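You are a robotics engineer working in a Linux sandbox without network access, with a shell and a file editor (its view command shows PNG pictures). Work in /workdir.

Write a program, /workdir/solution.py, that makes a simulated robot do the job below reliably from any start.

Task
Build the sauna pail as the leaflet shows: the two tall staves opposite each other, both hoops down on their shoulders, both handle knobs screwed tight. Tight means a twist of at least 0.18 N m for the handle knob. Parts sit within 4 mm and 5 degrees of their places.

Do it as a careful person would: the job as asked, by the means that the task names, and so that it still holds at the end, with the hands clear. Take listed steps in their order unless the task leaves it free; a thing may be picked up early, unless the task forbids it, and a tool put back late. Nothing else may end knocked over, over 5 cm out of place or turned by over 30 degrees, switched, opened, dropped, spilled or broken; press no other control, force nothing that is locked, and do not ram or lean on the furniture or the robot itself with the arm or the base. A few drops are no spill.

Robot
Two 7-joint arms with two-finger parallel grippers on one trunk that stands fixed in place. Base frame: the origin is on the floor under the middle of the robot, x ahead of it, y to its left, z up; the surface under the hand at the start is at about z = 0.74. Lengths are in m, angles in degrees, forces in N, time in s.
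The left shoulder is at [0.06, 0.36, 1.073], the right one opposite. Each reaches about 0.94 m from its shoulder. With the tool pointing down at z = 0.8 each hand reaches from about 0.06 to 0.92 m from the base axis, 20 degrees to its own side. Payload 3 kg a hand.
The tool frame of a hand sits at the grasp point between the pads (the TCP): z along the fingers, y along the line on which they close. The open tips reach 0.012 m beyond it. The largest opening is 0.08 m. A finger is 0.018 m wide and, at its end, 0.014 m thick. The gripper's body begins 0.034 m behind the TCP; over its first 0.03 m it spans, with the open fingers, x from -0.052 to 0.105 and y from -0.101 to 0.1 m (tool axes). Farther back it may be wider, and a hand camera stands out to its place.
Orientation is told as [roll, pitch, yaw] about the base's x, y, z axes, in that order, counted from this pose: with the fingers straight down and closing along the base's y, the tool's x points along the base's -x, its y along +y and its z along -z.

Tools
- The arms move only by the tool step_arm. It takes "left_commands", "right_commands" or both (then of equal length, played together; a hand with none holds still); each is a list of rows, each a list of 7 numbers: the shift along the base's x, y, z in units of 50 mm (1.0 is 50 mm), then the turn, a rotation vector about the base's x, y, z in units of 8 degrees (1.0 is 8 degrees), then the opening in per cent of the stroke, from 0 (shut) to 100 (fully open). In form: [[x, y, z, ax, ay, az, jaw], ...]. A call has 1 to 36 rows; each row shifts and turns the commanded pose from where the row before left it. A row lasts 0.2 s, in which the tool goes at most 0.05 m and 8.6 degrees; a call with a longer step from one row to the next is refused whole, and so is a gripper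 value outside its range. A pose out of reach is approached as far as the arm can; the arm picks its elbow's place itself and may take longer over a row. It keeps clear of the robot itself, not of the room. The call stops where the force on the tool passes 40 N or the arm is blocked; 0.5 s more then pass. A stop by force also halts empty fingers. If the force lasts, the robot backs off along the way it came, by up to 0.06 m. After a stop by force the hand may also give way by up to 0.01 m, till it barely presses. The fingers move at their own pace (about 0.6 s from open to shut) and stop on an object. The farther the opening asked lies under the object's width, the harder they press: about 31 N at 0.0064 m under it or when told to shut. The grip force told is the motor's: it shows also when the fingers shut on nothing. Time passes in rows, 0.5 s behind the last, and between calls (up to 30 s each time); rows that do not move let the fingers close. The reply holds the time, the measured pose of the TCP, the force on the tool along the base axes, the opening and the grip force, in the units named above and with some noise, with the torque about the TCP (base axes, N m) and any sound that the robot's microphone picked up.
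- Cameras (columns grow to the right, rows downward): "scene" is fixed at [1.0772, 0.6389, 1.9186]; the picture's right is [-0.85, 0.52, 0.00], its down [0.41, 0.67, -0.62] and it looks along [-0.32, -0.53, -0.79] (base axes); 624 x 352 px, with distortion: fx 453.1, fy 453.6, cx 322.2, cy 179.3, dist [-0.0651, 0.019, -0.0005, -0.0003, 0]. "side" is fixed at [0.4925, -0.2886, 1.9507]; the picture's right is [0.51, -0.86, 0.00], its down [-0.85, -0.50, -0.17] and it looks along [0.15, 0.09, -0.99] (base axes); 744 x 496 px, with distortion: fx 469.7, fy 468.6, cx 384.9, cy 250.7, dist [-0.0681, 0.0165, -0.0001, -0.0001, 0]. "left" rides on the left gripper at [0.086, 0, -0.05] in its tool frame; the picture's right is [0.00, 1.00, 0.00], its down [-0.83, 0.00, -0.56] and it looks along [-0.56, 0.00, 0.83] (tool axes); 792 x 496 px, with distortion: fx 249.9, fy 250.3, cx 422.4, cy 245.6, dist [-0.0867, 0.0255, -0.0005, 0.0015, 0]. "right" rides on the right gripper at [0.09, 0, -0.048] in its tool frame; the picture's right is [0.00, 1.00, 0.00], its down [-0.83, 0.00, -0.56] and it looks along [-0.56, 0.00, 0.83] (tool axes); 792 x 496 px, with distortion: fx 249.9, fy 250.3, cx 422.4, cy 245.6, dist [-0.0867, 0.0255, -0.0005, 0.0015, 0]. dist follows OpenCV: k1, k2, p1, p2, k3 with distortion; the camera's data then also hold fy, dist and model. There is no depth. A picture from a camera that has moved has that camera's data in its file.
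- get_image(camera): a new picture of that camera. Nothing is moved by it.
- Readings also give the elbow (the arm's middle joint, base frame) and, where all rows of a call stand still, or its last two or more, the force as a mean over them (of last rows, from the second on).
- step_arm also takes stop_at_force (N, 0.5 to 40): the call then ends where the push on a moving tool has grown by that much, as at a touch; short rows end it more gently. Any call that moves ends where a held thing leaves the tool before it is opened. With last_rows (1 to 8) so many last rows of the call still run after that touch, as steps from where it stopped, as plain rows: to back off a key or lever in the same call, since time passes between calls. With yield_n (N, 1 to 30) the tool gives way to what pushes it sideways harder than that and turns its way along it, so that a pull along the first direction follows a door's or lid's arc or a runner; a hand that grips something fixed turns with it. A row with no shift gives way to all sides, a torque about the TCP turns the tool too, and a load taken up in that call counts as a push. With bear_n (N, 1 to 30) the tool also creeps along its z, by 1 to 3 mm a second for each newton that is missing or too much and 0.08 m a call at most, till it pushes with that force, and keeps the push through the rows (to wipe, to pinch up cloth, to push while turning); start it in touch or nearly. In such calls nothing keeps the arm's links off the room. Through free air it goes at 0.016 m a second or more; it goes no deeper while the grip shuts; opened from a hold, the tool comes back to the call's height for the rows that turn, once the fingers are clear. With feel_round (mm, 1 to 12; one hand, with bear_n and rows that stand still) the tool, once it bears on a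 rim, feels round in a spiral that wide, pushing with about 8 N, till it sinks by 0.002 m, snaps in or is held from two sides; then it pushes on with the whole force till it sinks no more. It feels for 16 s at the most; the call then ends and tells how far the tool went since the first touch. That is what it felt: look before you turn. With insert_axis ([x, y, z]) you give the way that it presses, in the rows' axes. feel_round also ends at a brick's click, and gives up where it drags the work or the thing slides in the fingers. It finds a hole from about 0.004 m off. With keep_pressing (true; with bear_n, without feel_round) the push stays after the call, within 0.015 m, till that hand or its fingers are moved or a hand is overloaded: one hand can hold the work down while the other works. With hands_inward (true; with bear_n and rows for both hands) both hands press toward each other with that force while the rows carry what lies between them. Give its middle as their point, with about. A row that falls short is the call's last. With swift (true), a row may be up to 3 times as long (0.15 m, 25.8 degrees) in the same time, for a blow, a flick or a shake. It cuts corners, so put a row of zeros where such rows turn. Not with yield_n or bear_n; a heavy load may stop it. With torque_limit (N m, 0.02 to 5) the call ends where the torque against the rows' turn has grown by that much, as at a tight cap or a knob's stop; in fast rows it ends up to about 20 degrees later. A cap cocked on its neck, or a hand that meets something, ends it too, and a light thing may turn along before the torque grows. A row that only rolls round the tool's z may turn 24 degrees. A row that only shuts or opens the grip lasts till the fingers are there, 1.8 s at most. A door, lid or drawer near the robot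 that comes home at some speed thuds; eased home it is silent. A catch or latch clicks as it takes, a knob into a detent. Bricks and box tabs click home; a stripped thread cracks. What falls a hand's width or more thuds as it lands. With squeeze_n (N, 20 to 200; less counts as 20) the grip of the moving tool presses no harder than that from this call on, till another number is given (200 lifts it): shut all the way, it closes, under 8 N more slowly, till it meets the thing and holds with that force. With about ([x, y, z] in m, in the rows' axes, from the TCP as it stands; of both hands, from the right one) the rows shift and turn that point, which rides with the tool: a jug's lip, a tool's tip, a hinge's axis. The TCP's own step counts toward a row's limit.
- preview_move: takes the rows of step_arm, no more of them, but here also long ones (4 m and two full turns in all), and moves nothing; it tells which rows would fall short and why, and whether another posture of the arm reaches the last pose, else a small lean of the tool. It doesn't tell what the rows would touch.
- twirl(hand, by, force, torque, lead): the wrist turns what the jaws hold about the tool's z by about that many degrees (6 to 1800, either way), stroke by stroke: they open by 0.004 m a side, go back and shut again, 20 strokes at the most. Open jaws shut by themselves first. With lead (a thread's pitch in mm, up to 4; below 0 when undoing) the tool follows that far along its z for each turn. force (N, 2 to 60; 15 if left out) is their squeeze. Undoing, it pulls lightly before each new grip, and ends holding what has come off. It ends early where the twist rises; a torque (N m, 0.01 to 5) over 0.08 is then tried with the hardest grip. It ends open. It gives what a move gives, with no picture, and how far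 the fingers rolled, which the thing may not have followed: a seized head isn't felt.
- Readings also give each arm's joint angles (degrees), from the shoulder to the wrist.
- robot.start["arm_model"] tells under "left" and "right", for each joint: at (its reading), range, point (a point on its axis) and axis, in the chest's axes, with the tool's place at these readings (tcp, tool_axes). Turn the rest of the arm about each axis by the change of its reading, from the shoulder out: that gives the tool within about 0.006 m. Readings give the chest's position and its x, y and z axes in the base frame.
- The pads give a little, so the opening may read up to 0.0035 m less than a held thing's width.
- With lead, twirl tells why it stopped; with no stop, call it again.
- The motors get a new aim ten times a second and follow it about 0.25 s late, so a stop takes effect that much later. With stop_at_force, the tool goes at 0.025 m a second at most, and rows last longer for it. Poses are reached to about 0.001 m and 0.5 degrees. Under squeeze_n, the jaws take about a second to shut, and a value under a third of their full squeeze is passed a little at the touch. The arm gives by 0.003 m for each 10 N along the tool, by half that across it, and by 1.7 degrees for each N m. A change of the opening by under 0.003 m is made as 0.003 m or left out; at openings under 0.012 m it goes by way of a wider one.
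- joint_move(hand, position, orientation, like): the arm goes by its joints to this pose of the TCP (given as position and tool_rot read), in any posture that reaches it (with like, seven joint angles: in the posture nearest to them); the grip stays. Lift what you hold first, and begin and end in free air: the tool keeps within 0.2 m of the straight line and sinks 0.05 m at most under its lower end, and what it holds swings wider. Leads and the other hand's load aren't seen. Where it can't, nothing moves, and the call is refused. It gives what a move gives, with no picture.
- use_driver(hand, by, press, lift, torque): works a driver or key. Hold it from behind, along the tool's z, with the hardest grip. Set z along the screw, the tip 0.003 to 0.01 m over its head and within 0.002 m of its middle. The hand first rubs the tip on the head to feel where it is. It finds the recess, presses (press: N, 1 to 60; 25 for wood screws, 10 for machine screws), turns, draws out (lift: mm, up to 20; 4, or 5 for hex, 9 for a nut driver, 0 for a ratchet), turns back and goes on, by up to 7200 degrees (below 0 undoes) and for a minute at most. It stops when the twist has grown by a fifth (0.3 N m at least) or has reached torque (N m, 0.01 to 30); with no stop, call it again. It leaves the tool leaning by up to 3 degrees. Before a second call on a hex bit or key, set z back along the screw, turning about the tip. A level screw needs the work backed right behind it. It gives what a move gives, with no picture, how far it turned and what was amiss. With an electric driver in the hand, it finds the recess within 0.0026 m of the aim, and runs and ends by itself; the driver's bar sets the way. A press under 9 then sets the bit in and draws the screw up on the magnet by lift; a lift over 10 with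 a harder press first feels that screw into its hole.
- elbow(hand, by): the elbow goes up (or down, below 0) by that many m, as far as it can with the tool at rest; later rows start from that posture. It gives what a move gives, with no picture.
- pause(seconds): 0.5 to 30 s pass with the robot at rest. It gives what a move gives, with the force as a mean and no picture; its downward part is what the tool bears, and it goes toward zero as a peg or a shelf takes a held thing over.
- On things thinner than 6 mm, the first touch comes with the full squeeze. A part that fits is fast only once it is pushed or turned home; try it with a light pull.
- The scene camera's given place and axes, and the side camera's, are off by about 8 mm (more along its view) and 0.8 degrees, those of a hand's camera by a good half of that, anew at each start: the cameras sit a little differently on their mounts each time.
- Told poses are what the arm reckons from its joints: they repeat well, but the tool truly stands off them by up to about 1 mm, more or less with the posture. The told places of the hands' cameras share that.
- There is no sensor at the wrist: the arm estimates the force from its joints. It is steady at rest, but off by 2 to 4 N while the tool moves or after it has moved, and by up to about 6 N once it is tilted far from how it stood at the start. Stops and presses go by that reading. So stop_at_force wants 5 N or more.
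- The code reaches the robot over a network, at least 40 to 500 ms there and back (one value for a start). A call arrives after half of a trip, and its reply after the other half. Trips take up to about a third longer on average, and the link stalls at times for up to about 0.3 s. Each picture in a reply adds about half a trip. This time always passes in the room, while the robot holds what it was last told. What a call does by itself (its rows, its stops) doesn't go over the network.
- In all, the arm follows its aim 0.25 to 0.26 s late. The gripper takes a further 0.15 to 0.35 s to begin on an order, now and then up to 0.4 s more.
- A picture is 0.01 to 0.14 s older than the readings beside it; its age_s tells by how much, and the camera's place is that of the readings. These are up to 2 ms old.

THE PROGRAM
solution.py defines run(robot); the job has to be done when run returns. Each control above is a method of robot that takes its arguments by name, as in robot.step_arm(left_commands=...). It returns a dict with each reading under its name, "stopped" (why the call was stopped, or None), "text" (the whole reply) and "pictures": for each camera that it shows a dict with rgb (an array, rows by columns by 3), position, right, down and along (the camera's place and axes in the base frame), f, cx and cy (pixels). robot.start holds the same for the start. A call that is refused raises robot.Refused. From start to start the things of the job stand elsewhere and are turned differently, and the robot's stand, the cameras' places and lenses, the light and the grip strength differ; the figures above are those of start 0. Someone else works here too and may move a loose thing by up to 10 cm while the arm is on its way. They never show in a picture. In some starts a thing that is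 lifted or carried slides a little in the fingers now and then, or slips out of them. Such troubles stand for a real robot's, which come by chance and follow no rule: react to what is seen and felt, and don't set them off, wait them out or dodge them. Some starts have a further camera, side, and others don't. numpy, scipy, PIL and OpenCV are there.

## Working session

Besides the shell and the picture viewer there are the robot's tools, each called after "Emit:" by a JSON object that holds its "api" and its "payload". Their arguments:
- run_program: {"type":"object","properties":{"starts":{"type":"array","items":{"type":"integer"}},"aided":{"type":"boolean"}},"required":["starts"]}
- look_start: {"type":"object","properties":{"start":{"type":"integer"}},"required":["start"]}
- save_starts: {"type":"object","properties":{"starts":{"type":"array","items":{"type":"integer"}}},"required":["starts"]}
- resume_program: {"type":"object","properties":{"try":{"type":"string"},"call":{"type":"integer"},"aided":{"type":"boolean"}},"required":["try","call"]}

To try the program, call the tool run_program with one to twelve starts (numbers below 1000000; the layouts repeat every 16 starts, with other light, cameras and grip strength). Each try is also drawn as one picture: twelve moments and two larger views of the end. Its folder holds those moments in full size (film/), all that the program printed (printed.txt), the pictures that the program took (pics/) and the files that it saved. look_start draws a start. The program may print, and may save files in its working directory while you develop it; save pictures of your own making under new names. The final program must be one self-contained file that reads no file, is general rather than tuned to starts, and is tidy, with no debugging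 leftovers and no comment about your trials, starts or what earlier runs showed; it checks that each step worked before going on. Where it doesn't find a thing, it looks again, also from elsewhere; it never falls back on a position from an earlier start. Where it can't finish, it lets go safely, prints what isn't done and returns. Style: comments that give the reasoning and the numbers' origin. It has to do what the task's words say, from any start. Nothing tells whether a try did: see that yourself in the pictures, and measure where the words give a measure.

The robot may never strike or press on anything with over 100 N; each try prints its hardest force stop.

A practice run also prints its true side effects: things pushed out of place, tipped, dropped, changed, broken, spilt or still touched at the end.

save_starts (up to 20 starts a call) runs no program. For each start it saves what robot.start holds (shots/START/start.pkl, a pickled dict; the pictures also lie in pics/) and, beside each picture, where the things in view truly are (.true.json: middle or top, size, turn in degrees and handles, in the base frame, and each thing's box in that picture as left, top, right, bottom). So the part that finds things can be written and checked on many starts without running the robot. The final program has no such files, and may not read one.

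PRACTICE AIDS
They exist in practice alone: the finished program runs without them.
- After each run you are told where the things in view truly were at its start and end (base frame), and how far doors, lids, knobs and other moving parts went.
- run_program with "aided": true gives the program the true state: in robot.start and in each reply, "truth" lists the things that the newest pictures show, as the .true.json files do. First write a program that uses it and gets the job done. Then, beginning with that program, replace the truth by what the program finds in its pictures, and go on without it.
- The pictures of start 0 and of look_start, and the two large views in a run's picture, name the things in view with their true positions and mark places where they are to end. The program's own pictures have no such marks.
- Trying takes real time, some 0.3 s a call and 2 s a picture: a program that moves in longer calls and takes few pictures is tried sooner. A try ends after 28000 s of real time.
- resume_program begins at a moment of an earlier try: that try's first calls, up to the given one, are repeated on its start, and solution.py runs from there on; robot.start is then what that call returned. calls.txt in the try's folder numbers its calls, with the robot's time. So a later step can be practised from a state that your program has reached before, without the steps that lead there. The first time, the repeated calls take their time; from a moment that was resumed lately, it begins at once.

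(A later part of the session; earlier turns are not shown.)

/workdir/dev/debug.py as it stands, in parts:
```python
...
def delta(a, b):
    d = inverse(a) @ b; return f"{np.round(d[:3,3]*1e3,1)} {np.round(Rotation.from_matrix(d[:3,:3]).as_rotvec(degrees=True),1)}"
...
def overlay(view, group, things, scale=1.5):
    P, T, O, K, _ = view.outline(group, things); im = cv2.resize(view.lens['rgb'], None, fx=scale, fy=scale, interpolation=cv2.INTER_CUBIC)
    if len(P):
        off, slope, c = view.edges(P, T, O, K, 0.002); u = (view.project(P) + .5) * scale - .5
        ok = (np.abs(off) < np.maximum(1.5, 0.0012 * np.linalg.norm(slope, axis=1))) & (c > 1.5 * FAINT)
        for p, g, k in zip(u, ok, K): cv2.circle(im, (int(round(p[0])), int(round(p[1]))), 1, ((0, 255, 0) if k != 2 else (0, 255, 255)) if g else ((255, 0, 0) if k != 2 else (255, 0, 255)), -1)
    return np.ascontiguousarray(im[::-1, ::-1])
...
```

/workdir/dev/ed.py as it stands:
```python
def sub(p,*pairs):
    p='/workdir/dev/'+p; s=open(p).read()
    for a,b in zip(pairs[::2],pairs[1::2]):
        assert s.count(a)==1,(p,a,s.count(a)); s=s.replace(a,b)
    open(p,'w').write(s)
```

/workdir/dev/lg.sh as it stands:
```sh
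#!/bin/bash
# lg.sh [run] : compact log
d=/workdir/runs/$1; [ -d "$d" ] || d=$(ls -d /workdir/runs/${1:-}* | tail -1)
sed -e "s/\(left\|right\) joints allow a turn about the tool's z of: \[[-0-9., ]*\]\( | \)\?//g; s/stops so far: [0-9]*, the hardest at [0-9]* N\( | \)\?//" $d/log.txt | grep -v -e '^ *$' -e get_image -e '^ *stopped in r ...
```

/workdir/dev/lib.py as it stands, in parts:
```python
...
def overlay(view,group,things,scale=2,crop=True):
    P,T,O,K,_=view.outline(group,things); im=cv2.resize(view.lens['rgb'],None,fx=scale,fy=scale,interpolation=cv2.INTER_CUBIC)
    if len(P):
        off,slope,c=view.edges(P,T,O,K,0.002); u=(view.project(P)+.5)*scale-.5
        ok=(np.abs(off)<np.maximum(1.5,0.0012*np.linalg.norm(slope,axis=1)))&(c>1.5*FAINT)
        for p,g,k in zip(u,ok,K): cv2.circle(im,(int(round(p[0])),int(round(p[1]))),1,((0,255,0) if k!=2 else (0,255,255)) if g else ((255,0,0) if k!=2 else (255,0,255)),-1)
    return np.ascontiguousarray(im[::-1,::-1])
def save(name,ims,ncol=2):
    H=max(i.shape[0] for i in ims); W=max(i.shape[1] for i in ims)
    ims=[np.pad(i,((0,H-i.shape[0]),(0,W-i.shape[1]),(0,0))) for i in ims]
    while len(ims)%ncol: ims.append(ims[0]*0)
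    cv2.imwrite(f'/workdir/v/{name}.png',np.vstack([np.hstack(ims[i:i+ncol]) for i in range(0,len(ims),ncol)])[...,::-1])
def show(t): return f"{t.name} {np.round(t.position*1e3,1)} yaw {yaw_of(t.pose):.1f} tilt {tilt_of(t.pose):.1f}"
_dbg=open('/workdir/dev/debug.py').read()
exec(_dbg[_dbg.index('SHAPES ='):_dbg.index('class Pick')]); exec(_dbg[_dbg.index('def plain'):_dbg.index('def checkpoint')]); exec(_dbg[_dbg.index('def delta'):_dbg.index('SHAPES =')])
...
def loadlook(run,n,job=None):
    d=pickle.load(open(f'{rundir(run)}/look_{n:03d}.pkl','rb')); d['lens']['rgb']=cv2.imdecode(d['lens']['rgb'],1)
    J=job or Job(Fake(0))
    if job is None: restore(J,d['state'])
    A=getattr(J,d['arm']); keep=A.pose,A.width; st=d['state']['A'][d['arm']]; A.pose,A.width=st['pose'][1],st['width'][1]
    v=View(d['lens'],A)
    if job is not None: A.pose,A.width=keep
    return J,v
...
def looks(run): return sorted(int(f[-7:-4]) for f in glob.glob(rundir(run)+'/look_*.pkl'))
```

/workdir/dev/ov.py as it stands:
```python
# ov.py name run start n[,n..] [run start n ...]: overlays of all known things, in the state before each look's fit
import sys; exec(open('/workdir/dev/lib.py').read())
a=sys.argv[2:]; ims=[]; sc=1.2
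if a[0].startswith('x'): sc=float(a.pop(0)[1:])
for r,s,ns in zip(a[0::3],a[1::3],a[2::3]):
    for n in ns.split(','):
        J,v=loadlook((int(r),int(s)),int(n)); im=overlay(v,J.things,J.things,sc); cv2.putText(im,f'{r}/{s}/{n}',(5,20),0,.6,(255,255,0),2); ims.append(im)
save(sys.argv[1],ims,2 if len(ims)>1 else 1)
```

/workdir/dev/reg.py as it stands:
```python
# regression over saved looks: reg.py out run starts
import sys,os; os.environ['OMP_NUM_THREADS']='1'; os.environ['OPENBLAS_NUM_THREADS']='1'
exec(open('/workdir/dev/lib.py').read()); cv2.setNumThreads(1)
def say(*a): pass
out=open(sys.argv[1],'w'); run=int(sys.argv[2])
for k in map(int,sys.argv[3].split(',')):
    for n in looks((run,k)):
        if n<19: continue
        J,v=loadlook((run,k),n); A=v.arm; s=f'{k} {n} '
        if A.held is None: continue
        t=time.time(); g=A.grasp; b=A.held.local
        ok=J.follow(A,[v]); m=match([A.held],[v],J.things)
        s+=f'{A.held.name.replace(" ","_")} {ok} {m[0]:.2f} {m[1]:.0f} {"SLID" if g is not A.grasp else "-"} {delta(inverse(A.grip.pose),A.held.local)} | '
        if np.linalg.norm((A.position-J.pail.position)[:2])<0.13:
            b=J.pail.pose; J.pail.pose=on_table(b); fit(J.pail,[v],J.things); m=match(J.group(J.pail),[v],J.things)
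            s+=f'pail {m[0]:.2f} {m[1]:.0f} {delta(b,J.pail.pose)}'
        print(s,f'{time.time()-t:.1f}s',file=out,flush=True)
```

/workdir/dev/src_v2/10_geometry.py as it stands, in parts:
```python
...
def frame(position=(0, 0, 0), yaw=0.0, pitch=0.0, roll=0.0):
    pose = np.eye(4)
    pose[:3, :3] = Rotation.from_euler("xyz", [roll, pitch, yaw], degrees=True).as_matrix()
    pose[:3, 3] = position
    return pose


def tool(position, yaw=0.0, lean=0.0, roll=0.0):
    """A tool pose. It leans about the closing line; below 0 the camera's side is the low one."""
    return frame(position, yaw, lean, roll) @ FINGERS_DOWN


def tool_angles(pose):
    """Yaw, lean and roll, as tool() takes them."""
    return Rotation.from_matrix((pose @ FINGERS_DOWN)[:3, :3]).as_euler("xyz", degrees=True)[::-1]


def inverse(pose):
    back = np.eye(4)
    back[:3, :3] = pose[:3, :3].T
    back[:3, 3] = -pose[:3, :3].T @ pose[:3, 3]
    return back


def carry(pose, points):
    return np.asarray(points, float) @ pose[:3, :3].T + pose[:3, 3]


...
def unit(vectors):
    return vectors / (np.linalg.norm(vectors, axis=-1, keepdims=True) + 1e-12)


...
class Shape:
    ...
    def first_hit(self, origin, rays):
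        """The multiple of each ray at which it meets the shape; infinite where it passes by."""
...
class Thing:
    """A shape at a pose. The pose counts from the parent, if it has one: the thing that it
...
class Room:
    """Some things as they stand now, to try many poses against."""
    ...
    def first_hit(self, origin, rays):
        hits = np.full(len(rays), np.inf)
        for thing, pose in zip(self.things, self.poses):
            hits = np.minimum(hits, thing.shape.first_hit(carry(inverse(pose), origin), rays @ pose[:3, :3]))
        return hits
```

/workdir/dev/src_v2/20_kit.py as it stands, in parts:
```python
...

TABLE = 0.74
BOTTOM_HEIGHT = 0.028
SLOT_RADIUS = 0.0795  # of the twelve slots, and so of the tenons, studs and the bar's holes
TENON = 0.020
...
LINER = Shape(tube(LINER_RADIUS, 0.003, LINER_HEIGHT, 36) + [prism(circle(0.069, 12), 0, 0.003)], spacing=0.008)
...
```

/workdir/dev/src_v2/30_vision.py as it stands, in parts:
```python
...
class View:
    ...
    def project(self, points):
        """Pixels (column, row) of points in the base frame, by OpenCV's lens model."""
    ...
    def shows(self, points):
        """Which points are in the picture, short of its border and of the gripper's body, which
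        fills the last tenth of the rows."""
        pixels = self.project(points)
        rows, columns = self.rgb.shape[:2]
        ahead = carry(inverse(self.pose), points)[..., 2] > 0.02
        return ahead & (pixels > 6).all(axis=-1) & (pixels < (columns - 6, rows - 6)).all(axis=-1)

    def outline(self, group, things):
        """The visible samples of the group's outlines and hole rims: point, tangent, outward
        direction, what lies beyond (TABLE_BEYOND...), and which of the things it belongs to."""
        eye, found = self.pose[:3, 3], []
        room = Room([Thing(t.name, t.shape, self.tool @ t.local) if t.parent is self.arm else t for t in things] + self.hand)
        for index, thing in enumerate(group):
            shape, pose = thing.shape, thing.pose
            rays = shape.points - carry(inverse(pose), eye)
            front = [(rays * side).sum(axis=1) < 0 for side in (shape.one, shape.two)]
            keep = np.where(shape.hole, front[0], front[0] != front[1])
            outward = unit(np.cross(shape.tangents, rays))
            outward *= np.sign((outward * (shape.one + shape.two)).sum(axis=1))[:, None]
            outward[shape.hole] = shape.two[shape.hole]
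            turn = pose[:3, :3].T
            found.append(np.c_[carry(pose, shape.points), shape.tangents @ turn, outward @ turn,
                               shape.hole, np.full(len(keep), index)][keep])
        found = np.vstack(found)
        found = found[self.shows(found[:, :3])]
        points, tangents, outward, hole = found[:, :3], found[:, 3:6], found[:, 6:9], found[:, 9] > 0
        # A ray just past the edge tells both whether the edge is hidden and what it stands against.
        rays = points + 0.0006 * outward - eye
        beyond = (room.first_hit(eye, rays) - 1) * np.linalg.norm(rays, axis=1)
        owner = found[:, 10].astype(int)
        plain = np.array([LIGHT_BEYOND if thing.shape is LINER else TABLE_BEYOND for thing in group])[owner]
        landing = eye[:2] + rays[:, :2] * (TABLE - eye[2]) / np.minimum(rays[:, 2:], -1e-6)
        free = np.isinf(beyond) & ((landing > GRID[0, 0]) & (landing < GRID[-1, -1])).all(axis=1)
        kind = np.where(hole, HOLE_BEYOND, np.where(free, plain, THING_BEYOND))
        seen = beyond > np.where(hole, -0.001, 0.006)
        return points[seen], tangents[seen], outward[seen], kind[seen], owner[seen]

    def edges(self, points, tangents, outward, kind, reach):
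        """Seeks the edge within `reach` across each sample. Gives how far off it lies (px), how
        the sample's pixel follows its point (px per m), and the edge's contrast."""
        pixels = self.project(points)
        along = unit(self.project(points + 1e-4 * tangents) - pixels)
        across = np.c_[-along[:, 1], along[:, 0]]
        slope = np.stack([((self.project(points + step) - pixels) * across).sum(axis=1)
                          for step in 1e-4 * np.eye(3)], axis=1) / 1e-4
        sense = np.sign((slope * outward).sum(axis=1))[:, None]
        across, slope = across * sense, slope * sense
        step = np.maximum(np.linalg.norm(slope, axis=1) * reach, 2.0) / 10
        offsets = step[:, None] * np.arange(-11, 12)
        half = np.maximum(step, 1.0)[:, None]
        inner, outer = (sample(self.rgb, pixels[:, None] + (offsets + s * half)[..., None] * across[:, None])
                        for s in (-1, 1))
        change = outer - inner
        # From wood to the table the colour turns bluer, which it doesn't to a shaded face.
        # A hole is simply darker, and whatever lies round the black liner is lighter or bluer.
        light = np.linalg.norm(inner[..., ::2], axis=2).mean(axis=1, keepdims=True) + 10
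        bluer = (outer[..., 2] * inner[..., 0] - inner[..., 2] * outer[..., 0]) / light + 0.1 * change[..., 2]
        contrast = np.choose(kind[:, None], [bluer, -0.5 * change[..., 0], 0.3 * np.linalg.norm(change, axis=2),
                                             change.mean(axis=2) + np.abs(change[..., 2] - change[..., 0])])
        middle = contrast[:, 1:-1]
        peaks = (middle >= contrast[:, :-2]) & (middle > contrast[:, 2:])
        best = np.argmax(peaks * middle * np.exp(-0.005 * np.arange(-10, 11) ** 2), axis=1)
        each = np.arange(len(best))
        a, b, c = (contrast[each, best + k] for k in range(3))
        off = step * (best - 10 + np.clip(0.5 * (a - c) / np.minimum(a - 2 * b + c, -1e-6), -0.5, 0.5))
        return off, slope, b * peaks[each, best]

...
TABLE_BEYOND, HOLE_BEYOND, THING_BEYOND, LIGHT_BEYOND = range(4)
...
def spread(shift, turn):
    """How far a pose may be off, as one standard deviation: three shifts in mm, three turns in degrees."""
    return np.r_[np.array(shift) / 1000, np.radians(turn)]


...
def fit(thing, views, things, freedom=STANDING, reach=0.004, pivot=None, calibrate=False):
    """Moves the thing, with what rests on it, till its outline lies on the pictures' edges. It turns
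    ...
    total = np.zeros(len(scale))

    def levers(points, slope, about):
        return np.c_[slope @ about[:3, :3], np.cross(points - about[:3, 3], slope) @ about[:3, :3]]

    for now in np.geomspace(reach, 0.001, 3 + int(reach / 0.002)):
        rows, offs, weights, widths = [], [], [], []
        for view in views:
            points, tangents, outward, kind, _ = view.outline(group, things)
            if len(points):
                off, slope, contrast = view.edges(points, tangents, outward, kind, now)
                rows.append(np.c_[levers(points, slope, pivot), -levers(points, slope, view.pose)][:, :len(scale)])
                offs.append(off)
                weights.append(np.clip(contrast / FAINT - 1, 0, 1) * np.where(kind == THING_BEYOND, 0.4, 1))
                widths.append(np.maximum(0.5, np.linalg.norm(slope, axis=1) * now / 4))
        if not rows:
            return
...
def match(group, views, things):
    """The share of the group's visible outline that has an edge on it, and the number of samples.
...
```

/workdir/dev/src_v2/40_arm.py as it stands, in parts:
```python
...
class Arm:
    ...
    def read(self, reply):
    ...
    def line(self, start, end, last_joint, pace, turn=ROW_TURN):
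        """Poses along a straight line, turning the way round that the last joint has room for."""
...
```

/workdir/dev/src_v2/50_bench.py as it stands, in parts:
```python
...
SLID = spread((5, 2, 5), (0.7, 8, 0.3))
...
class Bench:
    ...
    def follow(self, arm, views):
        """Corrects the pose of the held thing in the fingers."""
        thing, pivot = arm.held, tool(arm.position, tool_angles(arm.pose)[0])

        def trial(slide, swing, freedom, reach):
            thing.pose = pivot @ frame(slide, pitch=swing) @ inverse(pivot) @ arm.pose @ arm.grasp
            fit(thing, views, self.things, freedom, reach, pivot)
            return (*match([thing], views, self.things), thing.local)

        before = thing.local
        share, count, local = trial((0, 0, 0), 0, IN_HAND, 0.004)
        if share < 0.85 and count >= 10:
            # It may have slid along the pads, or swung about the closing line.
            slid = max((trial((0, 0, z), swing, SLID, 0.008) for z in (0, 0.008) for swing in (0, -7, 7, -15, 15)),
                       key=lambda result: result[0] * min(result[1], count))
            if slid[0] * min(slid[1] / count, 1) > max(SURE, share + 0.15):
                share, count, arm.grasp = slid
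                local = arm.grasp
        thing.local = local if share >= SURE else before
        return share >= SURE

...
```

```bash
cd /workdir; cat > dev/e1.py <<'E'
exec(open('/workdir/dev/ed.py').read())
sub('src/20_kit.py','TABLE = 0.74\n','TABLE = 0.74\nTABLE_TOP = np.array([(0.52, -0.85), (1.1, 0.45)])  # its near right and far left corner\n')
s=open('/workdir/dev/src/30_vision.py').read()
a=s.index('    def outline('); b=s.index('    def edges(')
s=s[:a]+'''    def outline(self, group, things):
        """The visible samples of the group's outlines and hole rims: point, tangent, outward
        direction, and what lies beyond (TABLE_BEYOND...)."""
        eye, found = self.pose[:3, 3], []
        for thing in group:
            shape, pose = thing.shape, self.place(thing)
            rays = shape.points - carry(inverse(pose), eye)
            front = [(rays * side).sum(axis=1) < 0 for side in (shape.one, shape.two)]
            keep = np.where(shape.hole, front[0], front[0] != front[1])
            outward = unit(np.cross(shape.tangents, rays))
            outward *= np.sign((outward * (shape.one + shape.two)).sum(axis=1))[:, None]
            outward[shape.hole] = shape.two[shape.hole]
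            kind = np.where(shape.hole, HOLE_BEYOND, LIGHT_BEYOND if shape is LINER else TABLE_BEYOND)
            found.append(np.c_[carry(pose, shape.points), shape.tangents @ pose[:3, :3].T, outward @ pose[:3, :3].T, kind][keep])
        found = np.vstack(found)
        found = found[self.shows(found[:, :3])]
        # Rays that pass beside a sample tell whether it is hidden and what it stands against, then
        # whether it borders on a mere crack, and last whether it only just peeps out from behind something.
        others = [t for t in things if t not in group]
        for among, aside, least in ((things, 0.0006, 0.006), (things, 0.0025, 0.006), (others, -0.002, -0.001)):
            room = Room([Thing(t.name, t.shape, self.place(t)) for t in among] + self.hand)
            rays, hole = found[:, :3] + aside * found[:, 6:9] - eye, found[:, 9] == HOLE_BEYOND
            beyond = (room.first_hit(eye, rays) - 1) * np.linalg.norm(rays, axis=1)
            if aside > 0:
                landing = eye[:2] + rays[:, :2] * (TABLE - eye[2]) / np.minimum(rays[:, 2:], -1e-6)
                free = np.isinf(beyond) & ((landing > TABLE_TOP[0]) & (landing < TABLE_TOP[1])).all(axis=1)
                found[~(free | hole), 9] = THING_BEYOND
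            found = found[beyond > np.where(hole, -0.001, least)]
        # An edge that is seen end on gets no more say than the pixels that it covers.
        found = found[np.unique(self.project(found[:, :3]) // 2, axis=0, return_index=True)[1]]
        return found[:, :3], found[:, 3:6], found[:, 6:9], found[:, 9].astype(int)

    def place(self, thing):
        """Where a thing is in this picture: a held one has moved on with the hand since."""
        return self.tool @ thing.local if thing.parent is self.arm else thing.pose

'''+s[b:]
s=s.replace('points, tangents, outward, kind, _ = view.outline','points, tangents, outward, kind = view.outline')
open('/workdir/dev/src/30_vision.py','w').write(s)
for f in ('lib.py','debug.py'):
    s=open('/workdir/dev/'+f).read().replace('P,T,O,K,_=view','P,T,O,K=view').replace('P, T, O, K, _ = view','P, T, O, K = view'); open('/workdir/dev/'+f,'w').write(s)
sub('src/50_bench.py','''        """Corrects the pose of the held thing in the fingers."""
''','''        """Corrects the pose of the held thing in the fingers, and tells whether the pictures agree."""
''','''        if share < 0.85 and count >= 10:
            # It may have slid along the pads, or swung about the closing line.
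            slid = max((trial((0, 0, z), swing, SLID, 0.008) for z in (0, 0.008) for swing in (0, -7, 7, -15, 15)),
                       key=lambda result: result[0] * min(result[1], count))
''','''        if count < 15:  # hidden by the pail
            thing.local = before
            return True
        if share < 0.8:
            # It may have slid down the pads, or swung about the closing line.
            slid = max((trial((0, 0, z), swing, SLID, 0.008) for z in np.arange(0, 0.04, 0.009) for swing in (0, -7, 7, -15, 15)),
                       key=lambda result: result[0] * min(result[1], count))
''')
E
python dev/e1.py; (python dev/reg.py v/r1a.txt 29 0,5,11,7 & python dev/reg.py v/r1b.txt 29 10,6,1 ; wait);  cat v/r1?.txt | awk '($5<0.8 && $6>=15) || $7=="SLID"' | cut -c1-150 | head -40; echo; cat v/r1?.txt | grep pail | sed 's/\(.*\) True.*| pail/\1/' | awk '$4<0.75' | cut -c1-150
```

```text
0 60 short_stave True 0.76 36 - [ 0.7 -0.6 -0.3] [-0.2  0.3 -0.1] | pail 0.99 204 [-0.  -0.4  0.1] [-0. -0. -0.] 1.3s
0 71 short_stave True 0.78 46 - [ 1.2  0.2 -0. ] [ 0.3  0.  -0.1] | pail 1.00 238 [-0.2 -0.1 -0.1] [-0.   0.  -0.1] 1.4s
0 217 liner True 0.88 56 SLID [-0.1  7.  -2.1] [ 0.7  0.3 -0.1] | pail 0.92 151 [-0.2  1.  -0.2] [ 0.2 -0.1  0.3] 3.9s
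0 221 liner True 0.77 43 - [-0.6  6.8 -1.8] [ 0.7  0.6 -0.4] | pail 0.89 168 [ 0.2 -0.1 -0.4] [ 0.  -0.   0.2] 4.5s
5 44 tall_stave False 0.35 74 - [0. 0. 0.] [0. 0. 0.] | pail 0.98 164 [-0.8 -0.6 -0.2] [-0.   0.1 -0. ] 1.7s
5 46 tall_stave False 0.32 74 - [0. 0. 0.] [0. 0. 0.] | pail 0.98 171 [-0.1 -0.1 -0. ] [-0. -0. -0.] 1.6s
5 48 tall_stave True 0.74 72 SLID [-3.1 -4.4  7.9] [-7.8  1.   0.6] | pail 0.99 167 [ 0.1  0.1 -0.1] [-0.  0. -0.] 1.6s
5 50 tall_stave True 0.80 72 SLID [-3.7 -5.   9.2] [-9.5  1.5  0.8] | pail 1.00 162 [ 0.  -0.5 -0.2] [-0.  0. -0.] 1.6s
5 52 tall_stave True 0.77 70 - [-3.8 -2.5  8.3] [-7.5  1.6  1.3] | pail 0.99 160 [-0.1 -0.  -0.3] [-0. -0. -0.] 1.5s
5 54 tall_stave True 0.85 79 SLID [ -6.1 -17.6  -0.2] [-16.3   2.8   1.3] | pail 1.00 160 [-0.  -0.5 -0.3] [-0.  -0.  -0.1] 1.5s
11 131 short_stave True 0.76 44 - [ 0.5  0.2 -0.5] [ 0.  0. -0.] | pail 0.78 124 [-0.4  0.5 -0.1] [ 0.1 -0.   0.3] 1.5s
7 136 short_stave True 0.78 40 - [ 0.2 -0.5  0. ] [-0.3  0.4  0. ] | pail 0.97 233 [-0.6  0.3  0.2] [-0.   0.  -0.2] 1.4s
10 253 wide_hoop True 0.99 26 SLID [-0.1  1.6 -3.3] [ 0.3 -0.6  0. ] | pail 0.81 44 [-0.2 -0.1  0.3] [0.2 0.1 0.3] 1.8s
1 217 liner True 0.77 42 - [-2.3 -0.4 -1.6] [-0.1  0.7 -0. ] | pail 0.91 160 [ 0.1 -0.2 -0.2] [ 0.  -0.   0.5] 4.0s
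1 219 liner True 0.76 34 - [-2.6 -0.4 -1.6] [-0.2  0.9  0.1] | pail 0.96 150 [-0.6  0.4 -0.2] [-0.   0.   0.2] 4.4s

0 107 short_stave 0.72 20 [-1.1 -1.2  0.2] [-0.1  0.1 -0.9] 0.1s
10 241 wide_hoop 0.70 40 [-0.1 -0.2  0.8] [-0.   0.2  0.4] 0.2s
10 261 wide_hoop 0.00 0 [0.  1.1 1.7] [ 0.3  0.1 -0.1] 0.1s
6 198 wide_hoop 0.69 9 [ 2.3 -1.2  0.7] [ 0.2  0.1 -0.4] 0.1s
6 202 wide_hoop 0.68 9 [ 2.5 -0.8  0.5] [ 0.2  0.1 -0.2] 0.1s
1 97 short_stave 0.69 24 [-0.6 -0.3  0. ] [-0.   0.2 -0.7] 0.1s
1 181 wide_hoop 0.69 39 [-0.8  0.   0.5] [-0.1  0.1  0.1] 0.2s
1 185 wide_hoop 0.62 6 [-3.3 -1.5  1.4] [-0.   0.1  1.1] 0.1s
1 189 wide_hoop 0.64 6 [-5.3 -1.2  1.3] [0.  0.1 1.3] 0.1s
```

```bash
cd /workdir; cat > dev/t9.py <<'E'
exec(open('/workdir/dev/lib.py').read())
ims=[]
J,v=loadlook((29,5),44); A=v.arm; T=A.held; pivot=tool(A.position,tool_angles(A.pose)[0])
res=[]
for z in (0.018,0.027,0.036):
  for sw in (0,-7,7,-15,15):
   for yaw in (0,):
    T.pose=pivot@frame((0,0,z),yaw,pitch=sw)@inverse(pivot)@A.pose@A.grasp
    fit(T,[v],J.things,spread((5,2,5),(2,8,5)),0.008,pivot); res.append((match([T],[v],J.things),z,sw,T.local,delta(A.grasp,T.local)))
res.sort(key=lambda r:-r[0][0])
for r in res[:6]: print(np.round(r[0],2),r[1],r[2],r[4])
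for r in res[:2]:
    T.local=r[3]; im=overlay(v,[T],J.things,2); ims.append(im[50:990,560:960])
T.pose=pivot@frame((0,0,0.036))@inverse(pivot)@A.pose@A.grasp; im=overlay(v,[T],J.things,2); ims.append(im[50:990,560:960])
save('a',ims,4)
E
python dev/t9.py
```

```text
[ 0.92 86.25] 0.036 -15 [ -0.3 -26.4 -35. ] [-7.   0.6 14.2]
[ 0.92 86.5 ] 0.036 -7 [ -0.3 -26.6 -35.1] [-6.8  0.5 14.4]
[ 0.92 85.25] 0.027 -7 [ -0.3 -26.4 -35.1] [-6.9  0.5 14.3]
[ 0.88 84.75] 0.027 -15 [ -0.3 -21.3 -29. ] [-8.5  0.8 11. ]
[ 0.81 82.5 ] 0.018 0 [ -0.5 -18.3 -18.3] [-8.3  0.8  9.8]
[ 0.79 82.75] 0.018 -7 [ -0.4 -18.5 -16.9] [-7.8  0.7 10.3]
```

View /workdir/v/a.png

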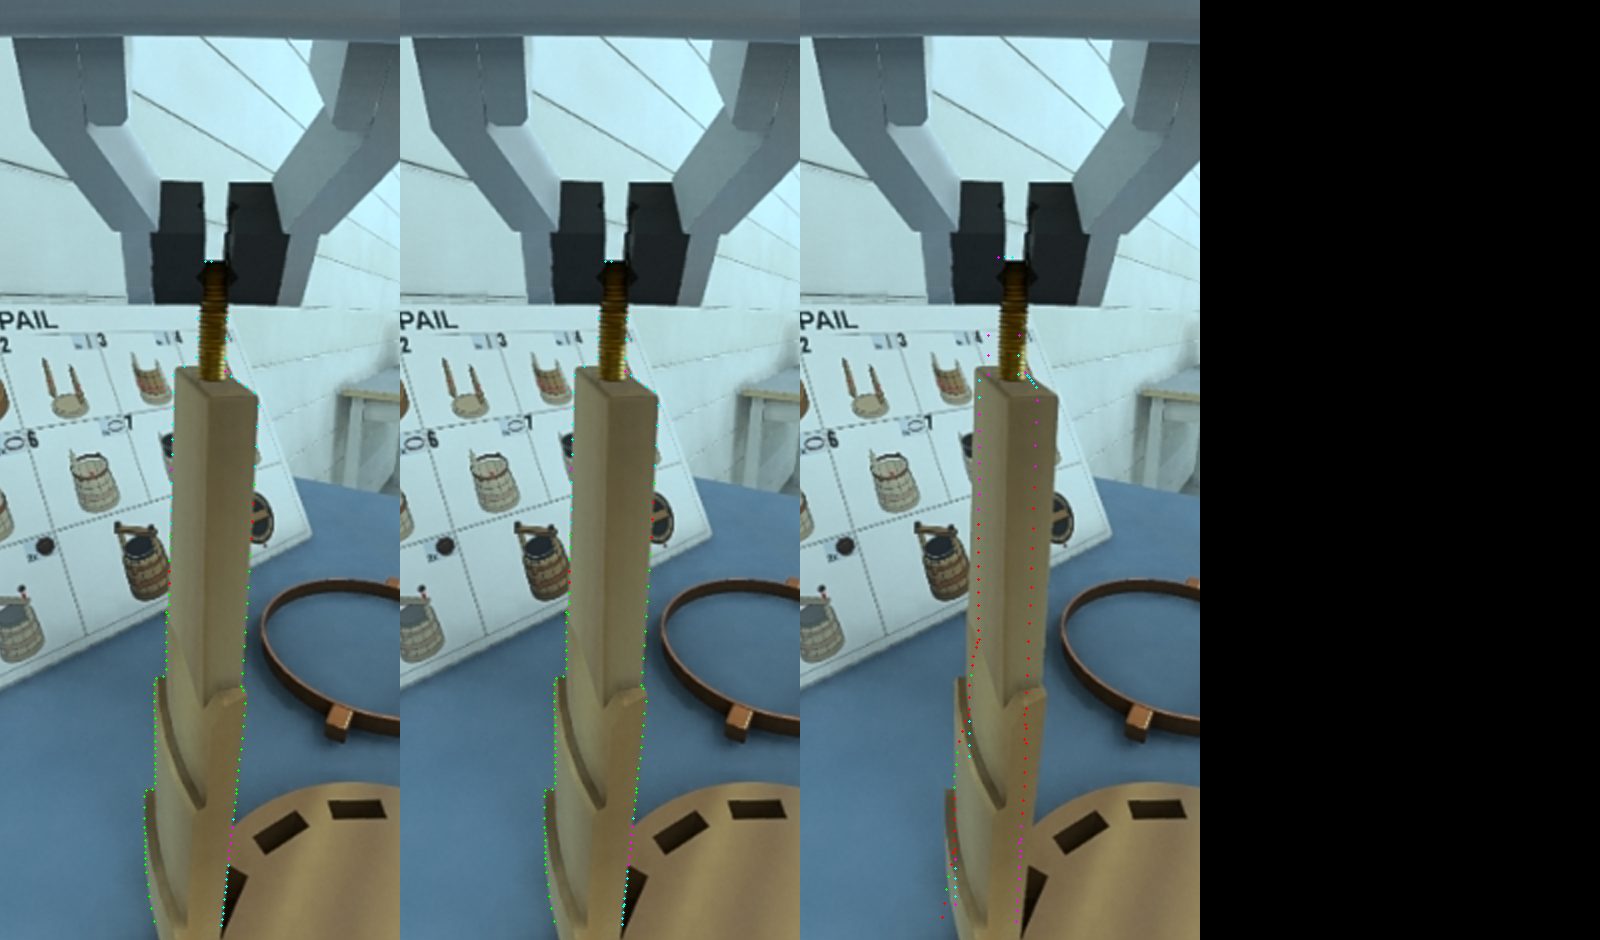

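```bash
cd /workdir; python - <<'E'
exec(open('/workdir/dev/lib.py').read())
print(looks((29,7))[-3:],looks((29,0))[-3:])
E
python dev/ov.py a x1.0 29 7 $(ls runs/029_start7 | grep look_ | tail -3 | tr -dc '0-9\n' | paste -sd,) 29 0 $(ls runs/029_start0 | grep look_ | tail -1 | tr -dc '0-9\n')
```

```text
[344, 346, 348] [322, 324, 326]
```

View /workdir/v/a.png

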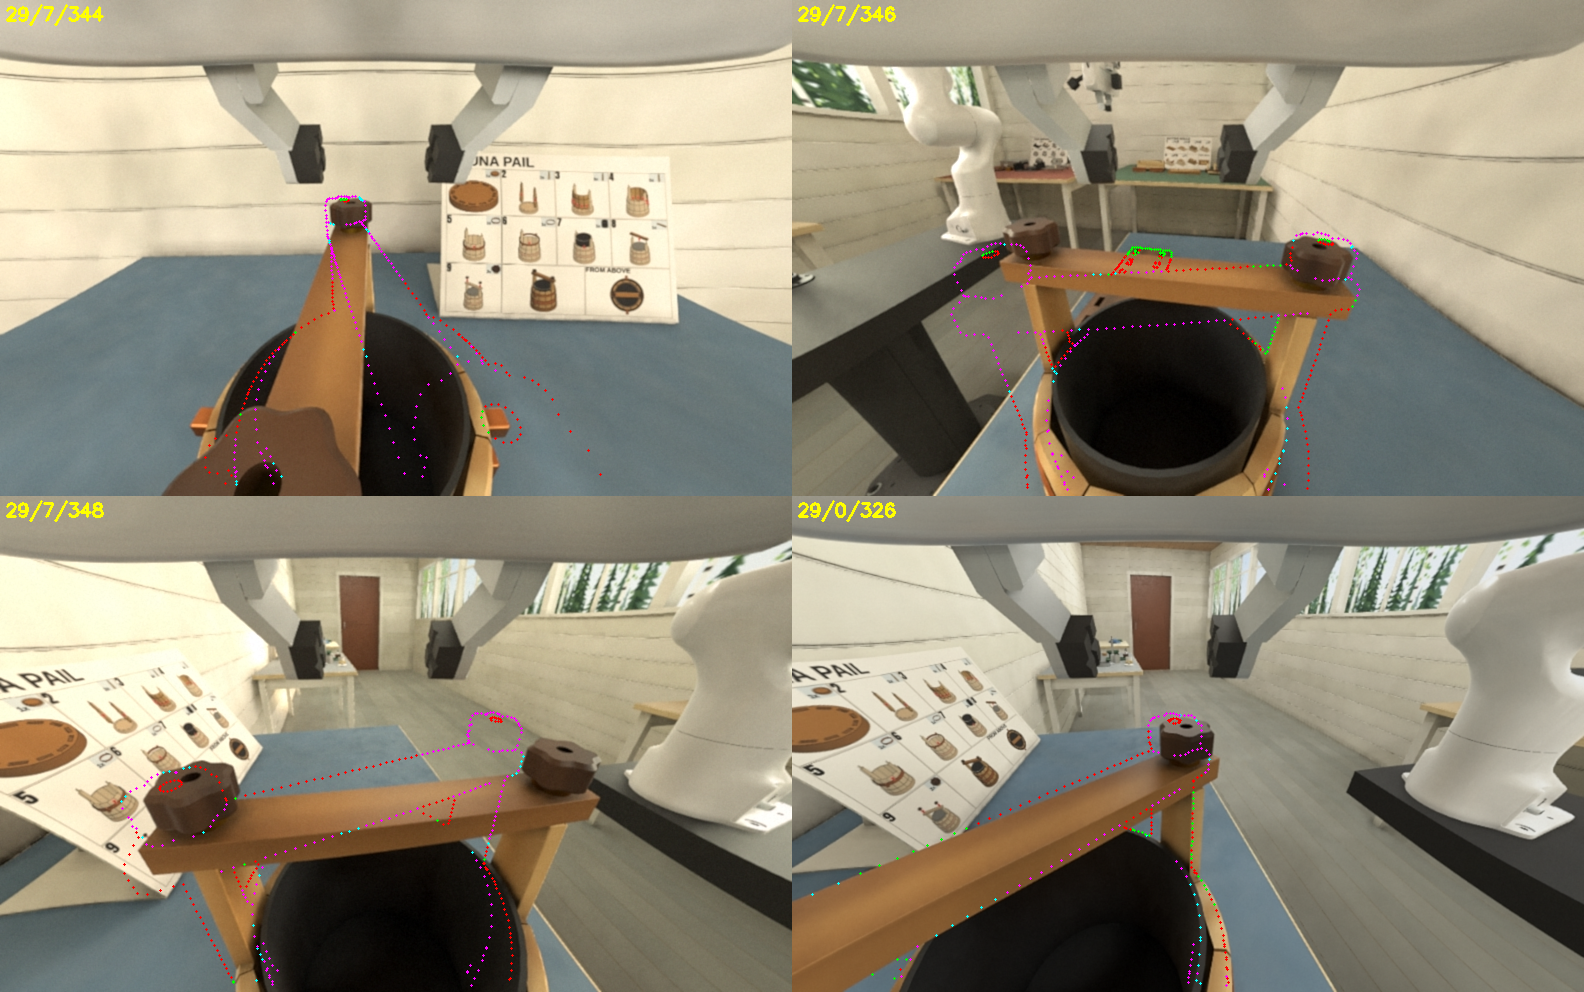

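```bash
cd /workdir; for k in 0 6 7 10; do dev/lg.sh 029_start$k | grep -e stroke\  -e 'knob twist' | sed 's/ > stroke //; s/ > knob twist.*/|/' | tr '\n' ' '; echo; done; grep -A60 '^#31[2-9] ' runs/029_start7/log.txt | grep '^#3[1-4]' | tail -32 | sed 's/step_arm right//; s/q=.*//' | cut -c1-170
```

```text
0.29 | 0.2 0.19 0.22 0.26 | 
0.01 0.13 0.2 0.31 | 0.29 | 
0.17 0.22 0.3 | 0.18 0.21 0.12 -0.02 0.2 0.16 0.2 0.18 0.25 | 
0.07 0.14 0.15 0.28 | 0.12 0.11 0.21 0.21 0.29 | 
#312 t=1178.2  rows=2 {} p=[0.8128, -0.1771, 0.9907] r=[0.7, 0.0, 71.3] F=[2.2, 1.4, 0.0] M=[-0.06, 0.16, 0.14] w=0.0439 g=0.1 
#313 t=1180.3  rows=7 {} p=[0.8127, -0.1773, 1.0058] r=[0.7, 0.0, 71.3] F=[1.7, 0.4, -0.6] M=[-0.06, 0.1, -0.01] w=0.0439 g=0.1 
#314 get_image {'camera': 'right'}
#315 t=1184.3  rows=12 {} p=[0.8122, -0.1756, 0.9923] r=[0.0, -0.1, 107.0] F=[0.2, -0.3, 0.2] M=[0.04, -0.06, 0.21] w=0.0439 g=0.1 
#316 t=1186.3  rows=2 {} p=[0.8126, -0.1755, 0.9925] r=[0.0, -0.1, 107.0] F=[1.6, -0.4, 0.6] M=[0.07, -0.1, 0.18] w=0.0292 g=39.4 
#317 t=1187.7  rows=3 {} p=[0.8125, -0.176, 0.9926] r=[0.0, 0.0, 101.4] F=[2.2, 0.5, 1.0] M=[-0.11, 0.05, 0.43] w=0.0292 g=38.9 
#318 t=1189.2  rows=2 {} p=[0.8122, -0.1758, 0.9925] r=[0.0, 0.0, 100.8] F=[-0.4, 0.1, -0.9] M=[0.1, -0.06, 0.25] w=0.0444 g=0.0 
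#319 t=1191.2  rows=2 {} p=[0.8125, -0.1757, 0.9925] r=[0.0, 0.0, 100.8] F=[1.6, 0.8, -0.9] M=[0.22, -0.21, 0.23] w=0.0292 g=39.2 
#320 t=1192.6  rows=3 {} p=[0.8127, -0.1757, 0.9925] r=[0.0, 0.0, 95.5] F=[1.4, -0.5, 1.2] M=[0.02, 0.16, 0.32] w=0.0292 g=38.9 
#321 t=1194.2  rows=2 {} p=[0.8127, -0.1757, 0.9925] r=[0.0, 0.0, 95.0] F=[0.1, -0.5, 0.2] M=[0.08, -0.01, 0.11] w=0.0444 g=0.1 
#322 t=1195.7  rows=2 {} p=[0.8131, -0.1759, 0.9925] r=[0.0, 0.0, 95.0] F=[0.4, -0.4, 0.4] M=[0.09, 0.02, 0.11] w=0.0292 g=39.4 
#323 t=1197.0  rows=3 {} p=[0.8129, -0.1756, 0.9926] r=[0.0, 0.0, 89.2] F=[4.2, -0.5, 0.3] M=[-0.01, 0.01, 0.29] w=0.0292 g=39.1 
#324 t=1198.5  rows=2 {} p=[0.8122, -0.1761, 0.9925] r=[0.0, 0.0, 89.2] F=[1.0, -1.7, 0.0] M=[0.17, -0.06, 0.17] w=0.0442 g=0.0 
#325 t=1200.1  rows=2 {} p=[0.8125, -0.1761, 0.9925] r=[0.0, 0.0, 89.1] F=[2.3, -1.2, -0.1] M=[0.13, -0.03, 0.19] w=0.0291 g=39.1 
#326 t=1201.6  rows=3 {} p=[0.8125, -0.176, 0.9924] r=[-0.1, 0.1, 83.1] F=[0.8, -0.6, -1.0] M=[0.04, -0.12, 0.08] w=0.0286 g=39.2 
#327 t=1203.2  rows=2 {} p=[0.8126, -0.1761, 0.9924] r=[0.0, 0.1, 83.1] F=[0.1, -0.5, -1.1] M=[0.04, -0.11, 0.1] w=0.0435 g=0.1 
#328 t=1205.2  rows=2 {} p=[0.8128, -0.1763, 0.9925] r=[-0.1, 0.1, 83.1] F=[0.4, -0.4, -0.9] M=[0.04, -0.18, 0.13] w=0.0286 g=38.4 
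#329 t=1206.5  rows=3 {} p=[0.8127, -0.1755, 0.9925] r=[-0.1, 0.1, 77.4] F=[0.5, -1.0, 0.7] M=[0.02, -0.15, 0.4] w=0.0286 g=38.6 
#330 t=1208.0  rows=2 {} p=[0.8127, -0.1756, 0.9925] r=[0.0, 0.1, 76.8] F=[-1.5, 0.3, 1.4] M=[-0.08, -0.26, 0.2] w=0.0435 g=0.1 
#331 t=1209.5  rows=2 {} p=[0.8129, -0.1755, 0.9925] r=[-0.1, 0.1, 76.8] F=[0.5, 0.2, 1.0] M=[-0.08, -0.2, 0.22] w=0.0286 g=38.7 
#332 t=1210.9  rows=3 {} p=[0.8128, -0.1759, 0.9926] r=[-0.1, 0.2, 71.4] F=[2.2, -0.4, 0.3] M=[-0.24, -0.11, 0.43] w=0.0286 g=39.1 
#333 t=1212.2  rows=2 {} p=[0.8127, -0.1757, 0.9926] r=[-0.2, 0.2, 70.8] F=[1.5, -1.4, 0.6] M=[0.07, -0.04, 0.27] w=0.0435 g=0.0 
#334 t=1214.3  rows=2 {} p=[0.8131, -0.1758, 0.9926] r=[-0.1, 0.2, 70.8] F=[2.0, -0.8, -0.1] M=[0.05, -0.03, 0.3] w=0.0286 g=38.6 
#335 t=1215.6  rows=3 {} p=[0.8124, -0.1759, 0.9927] r=[-0.3, 0.1, 65.4] F=[-0.1, -3.1, -1.2] M=[0.03, -0.09, 0.36] w=0.0286 g=39.0 
#336 t=1217.1  rows=2 {} p=[0.8124, -0.1759, 0.9926] r=[-0.3, 0.1, 64.8] F=[1.1, -2.6, -0.7] M=[0.21, -0.06, 0.16] w=0.0435 g=0.0 
#337 t=1219.1  rows=2 {} p=[0.8125, -0.1758, 0.9928] r=[-0.3, 0.1, 64.9] F=[2.6, -1.9, -0.2] M=[0.05, -0.05, 0.15] w=0.0286 g=38.5 
#338 t=1220.4  rows=3 {} p=[0.8121, -0.1764, 0.9927] r=[-0.4, 0.3, 59.1] F=[2.2, -1.2, 0.7] M=[0.07, 0.2, 0.36] w=0.0286 g=39.0 
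#339 t=1222.0  rows=2 {} p=[0.8127, -0.1758, 0.9926] r=[0.0, -0.3, 59.1] F=[-1.5, -0.6, 0.1] M=[0.04, -0.31, 0.18] w=0.0435 g=0.1 
#340 t=1223.5  rows=2 {} p=[0.8129, -0.1759, 0.9927] r=[0.0, -0.3, 59.1] F=[-1.1, -0.3, 0.9] M=[-0.01, -0.13, 0.17] w=0.0286 g=39.3 
#341 t=1224.8  rows=3 {} p=[0.8122, -0.1755, 0.9928] r=[-0.1, -0.1, 53.5] F=[-3.1, -2.1, 2.7] M=[0.07, -0.25, 0.43] w=0.0286 g=38.7 
#342 t=1226.8  rows=2 {} p=[0.8122, -0.1754, 0.9929] r=[-0.2, -0.1, 53.5] F=[-2.7, -0.6, -2.4] M=[0.14, -0.4, 0.18] w=0.0435 g=0.1 
#343 t=1230.8  rows=16 {} p=[0.7373, -0.1966, 1.0374] r=[0.6, -29.8, -0.6] F=[1.2, -0.5, -0.5] M=[-0.12, -0.04, 0.23] w=0.0435 g=0.0 
```

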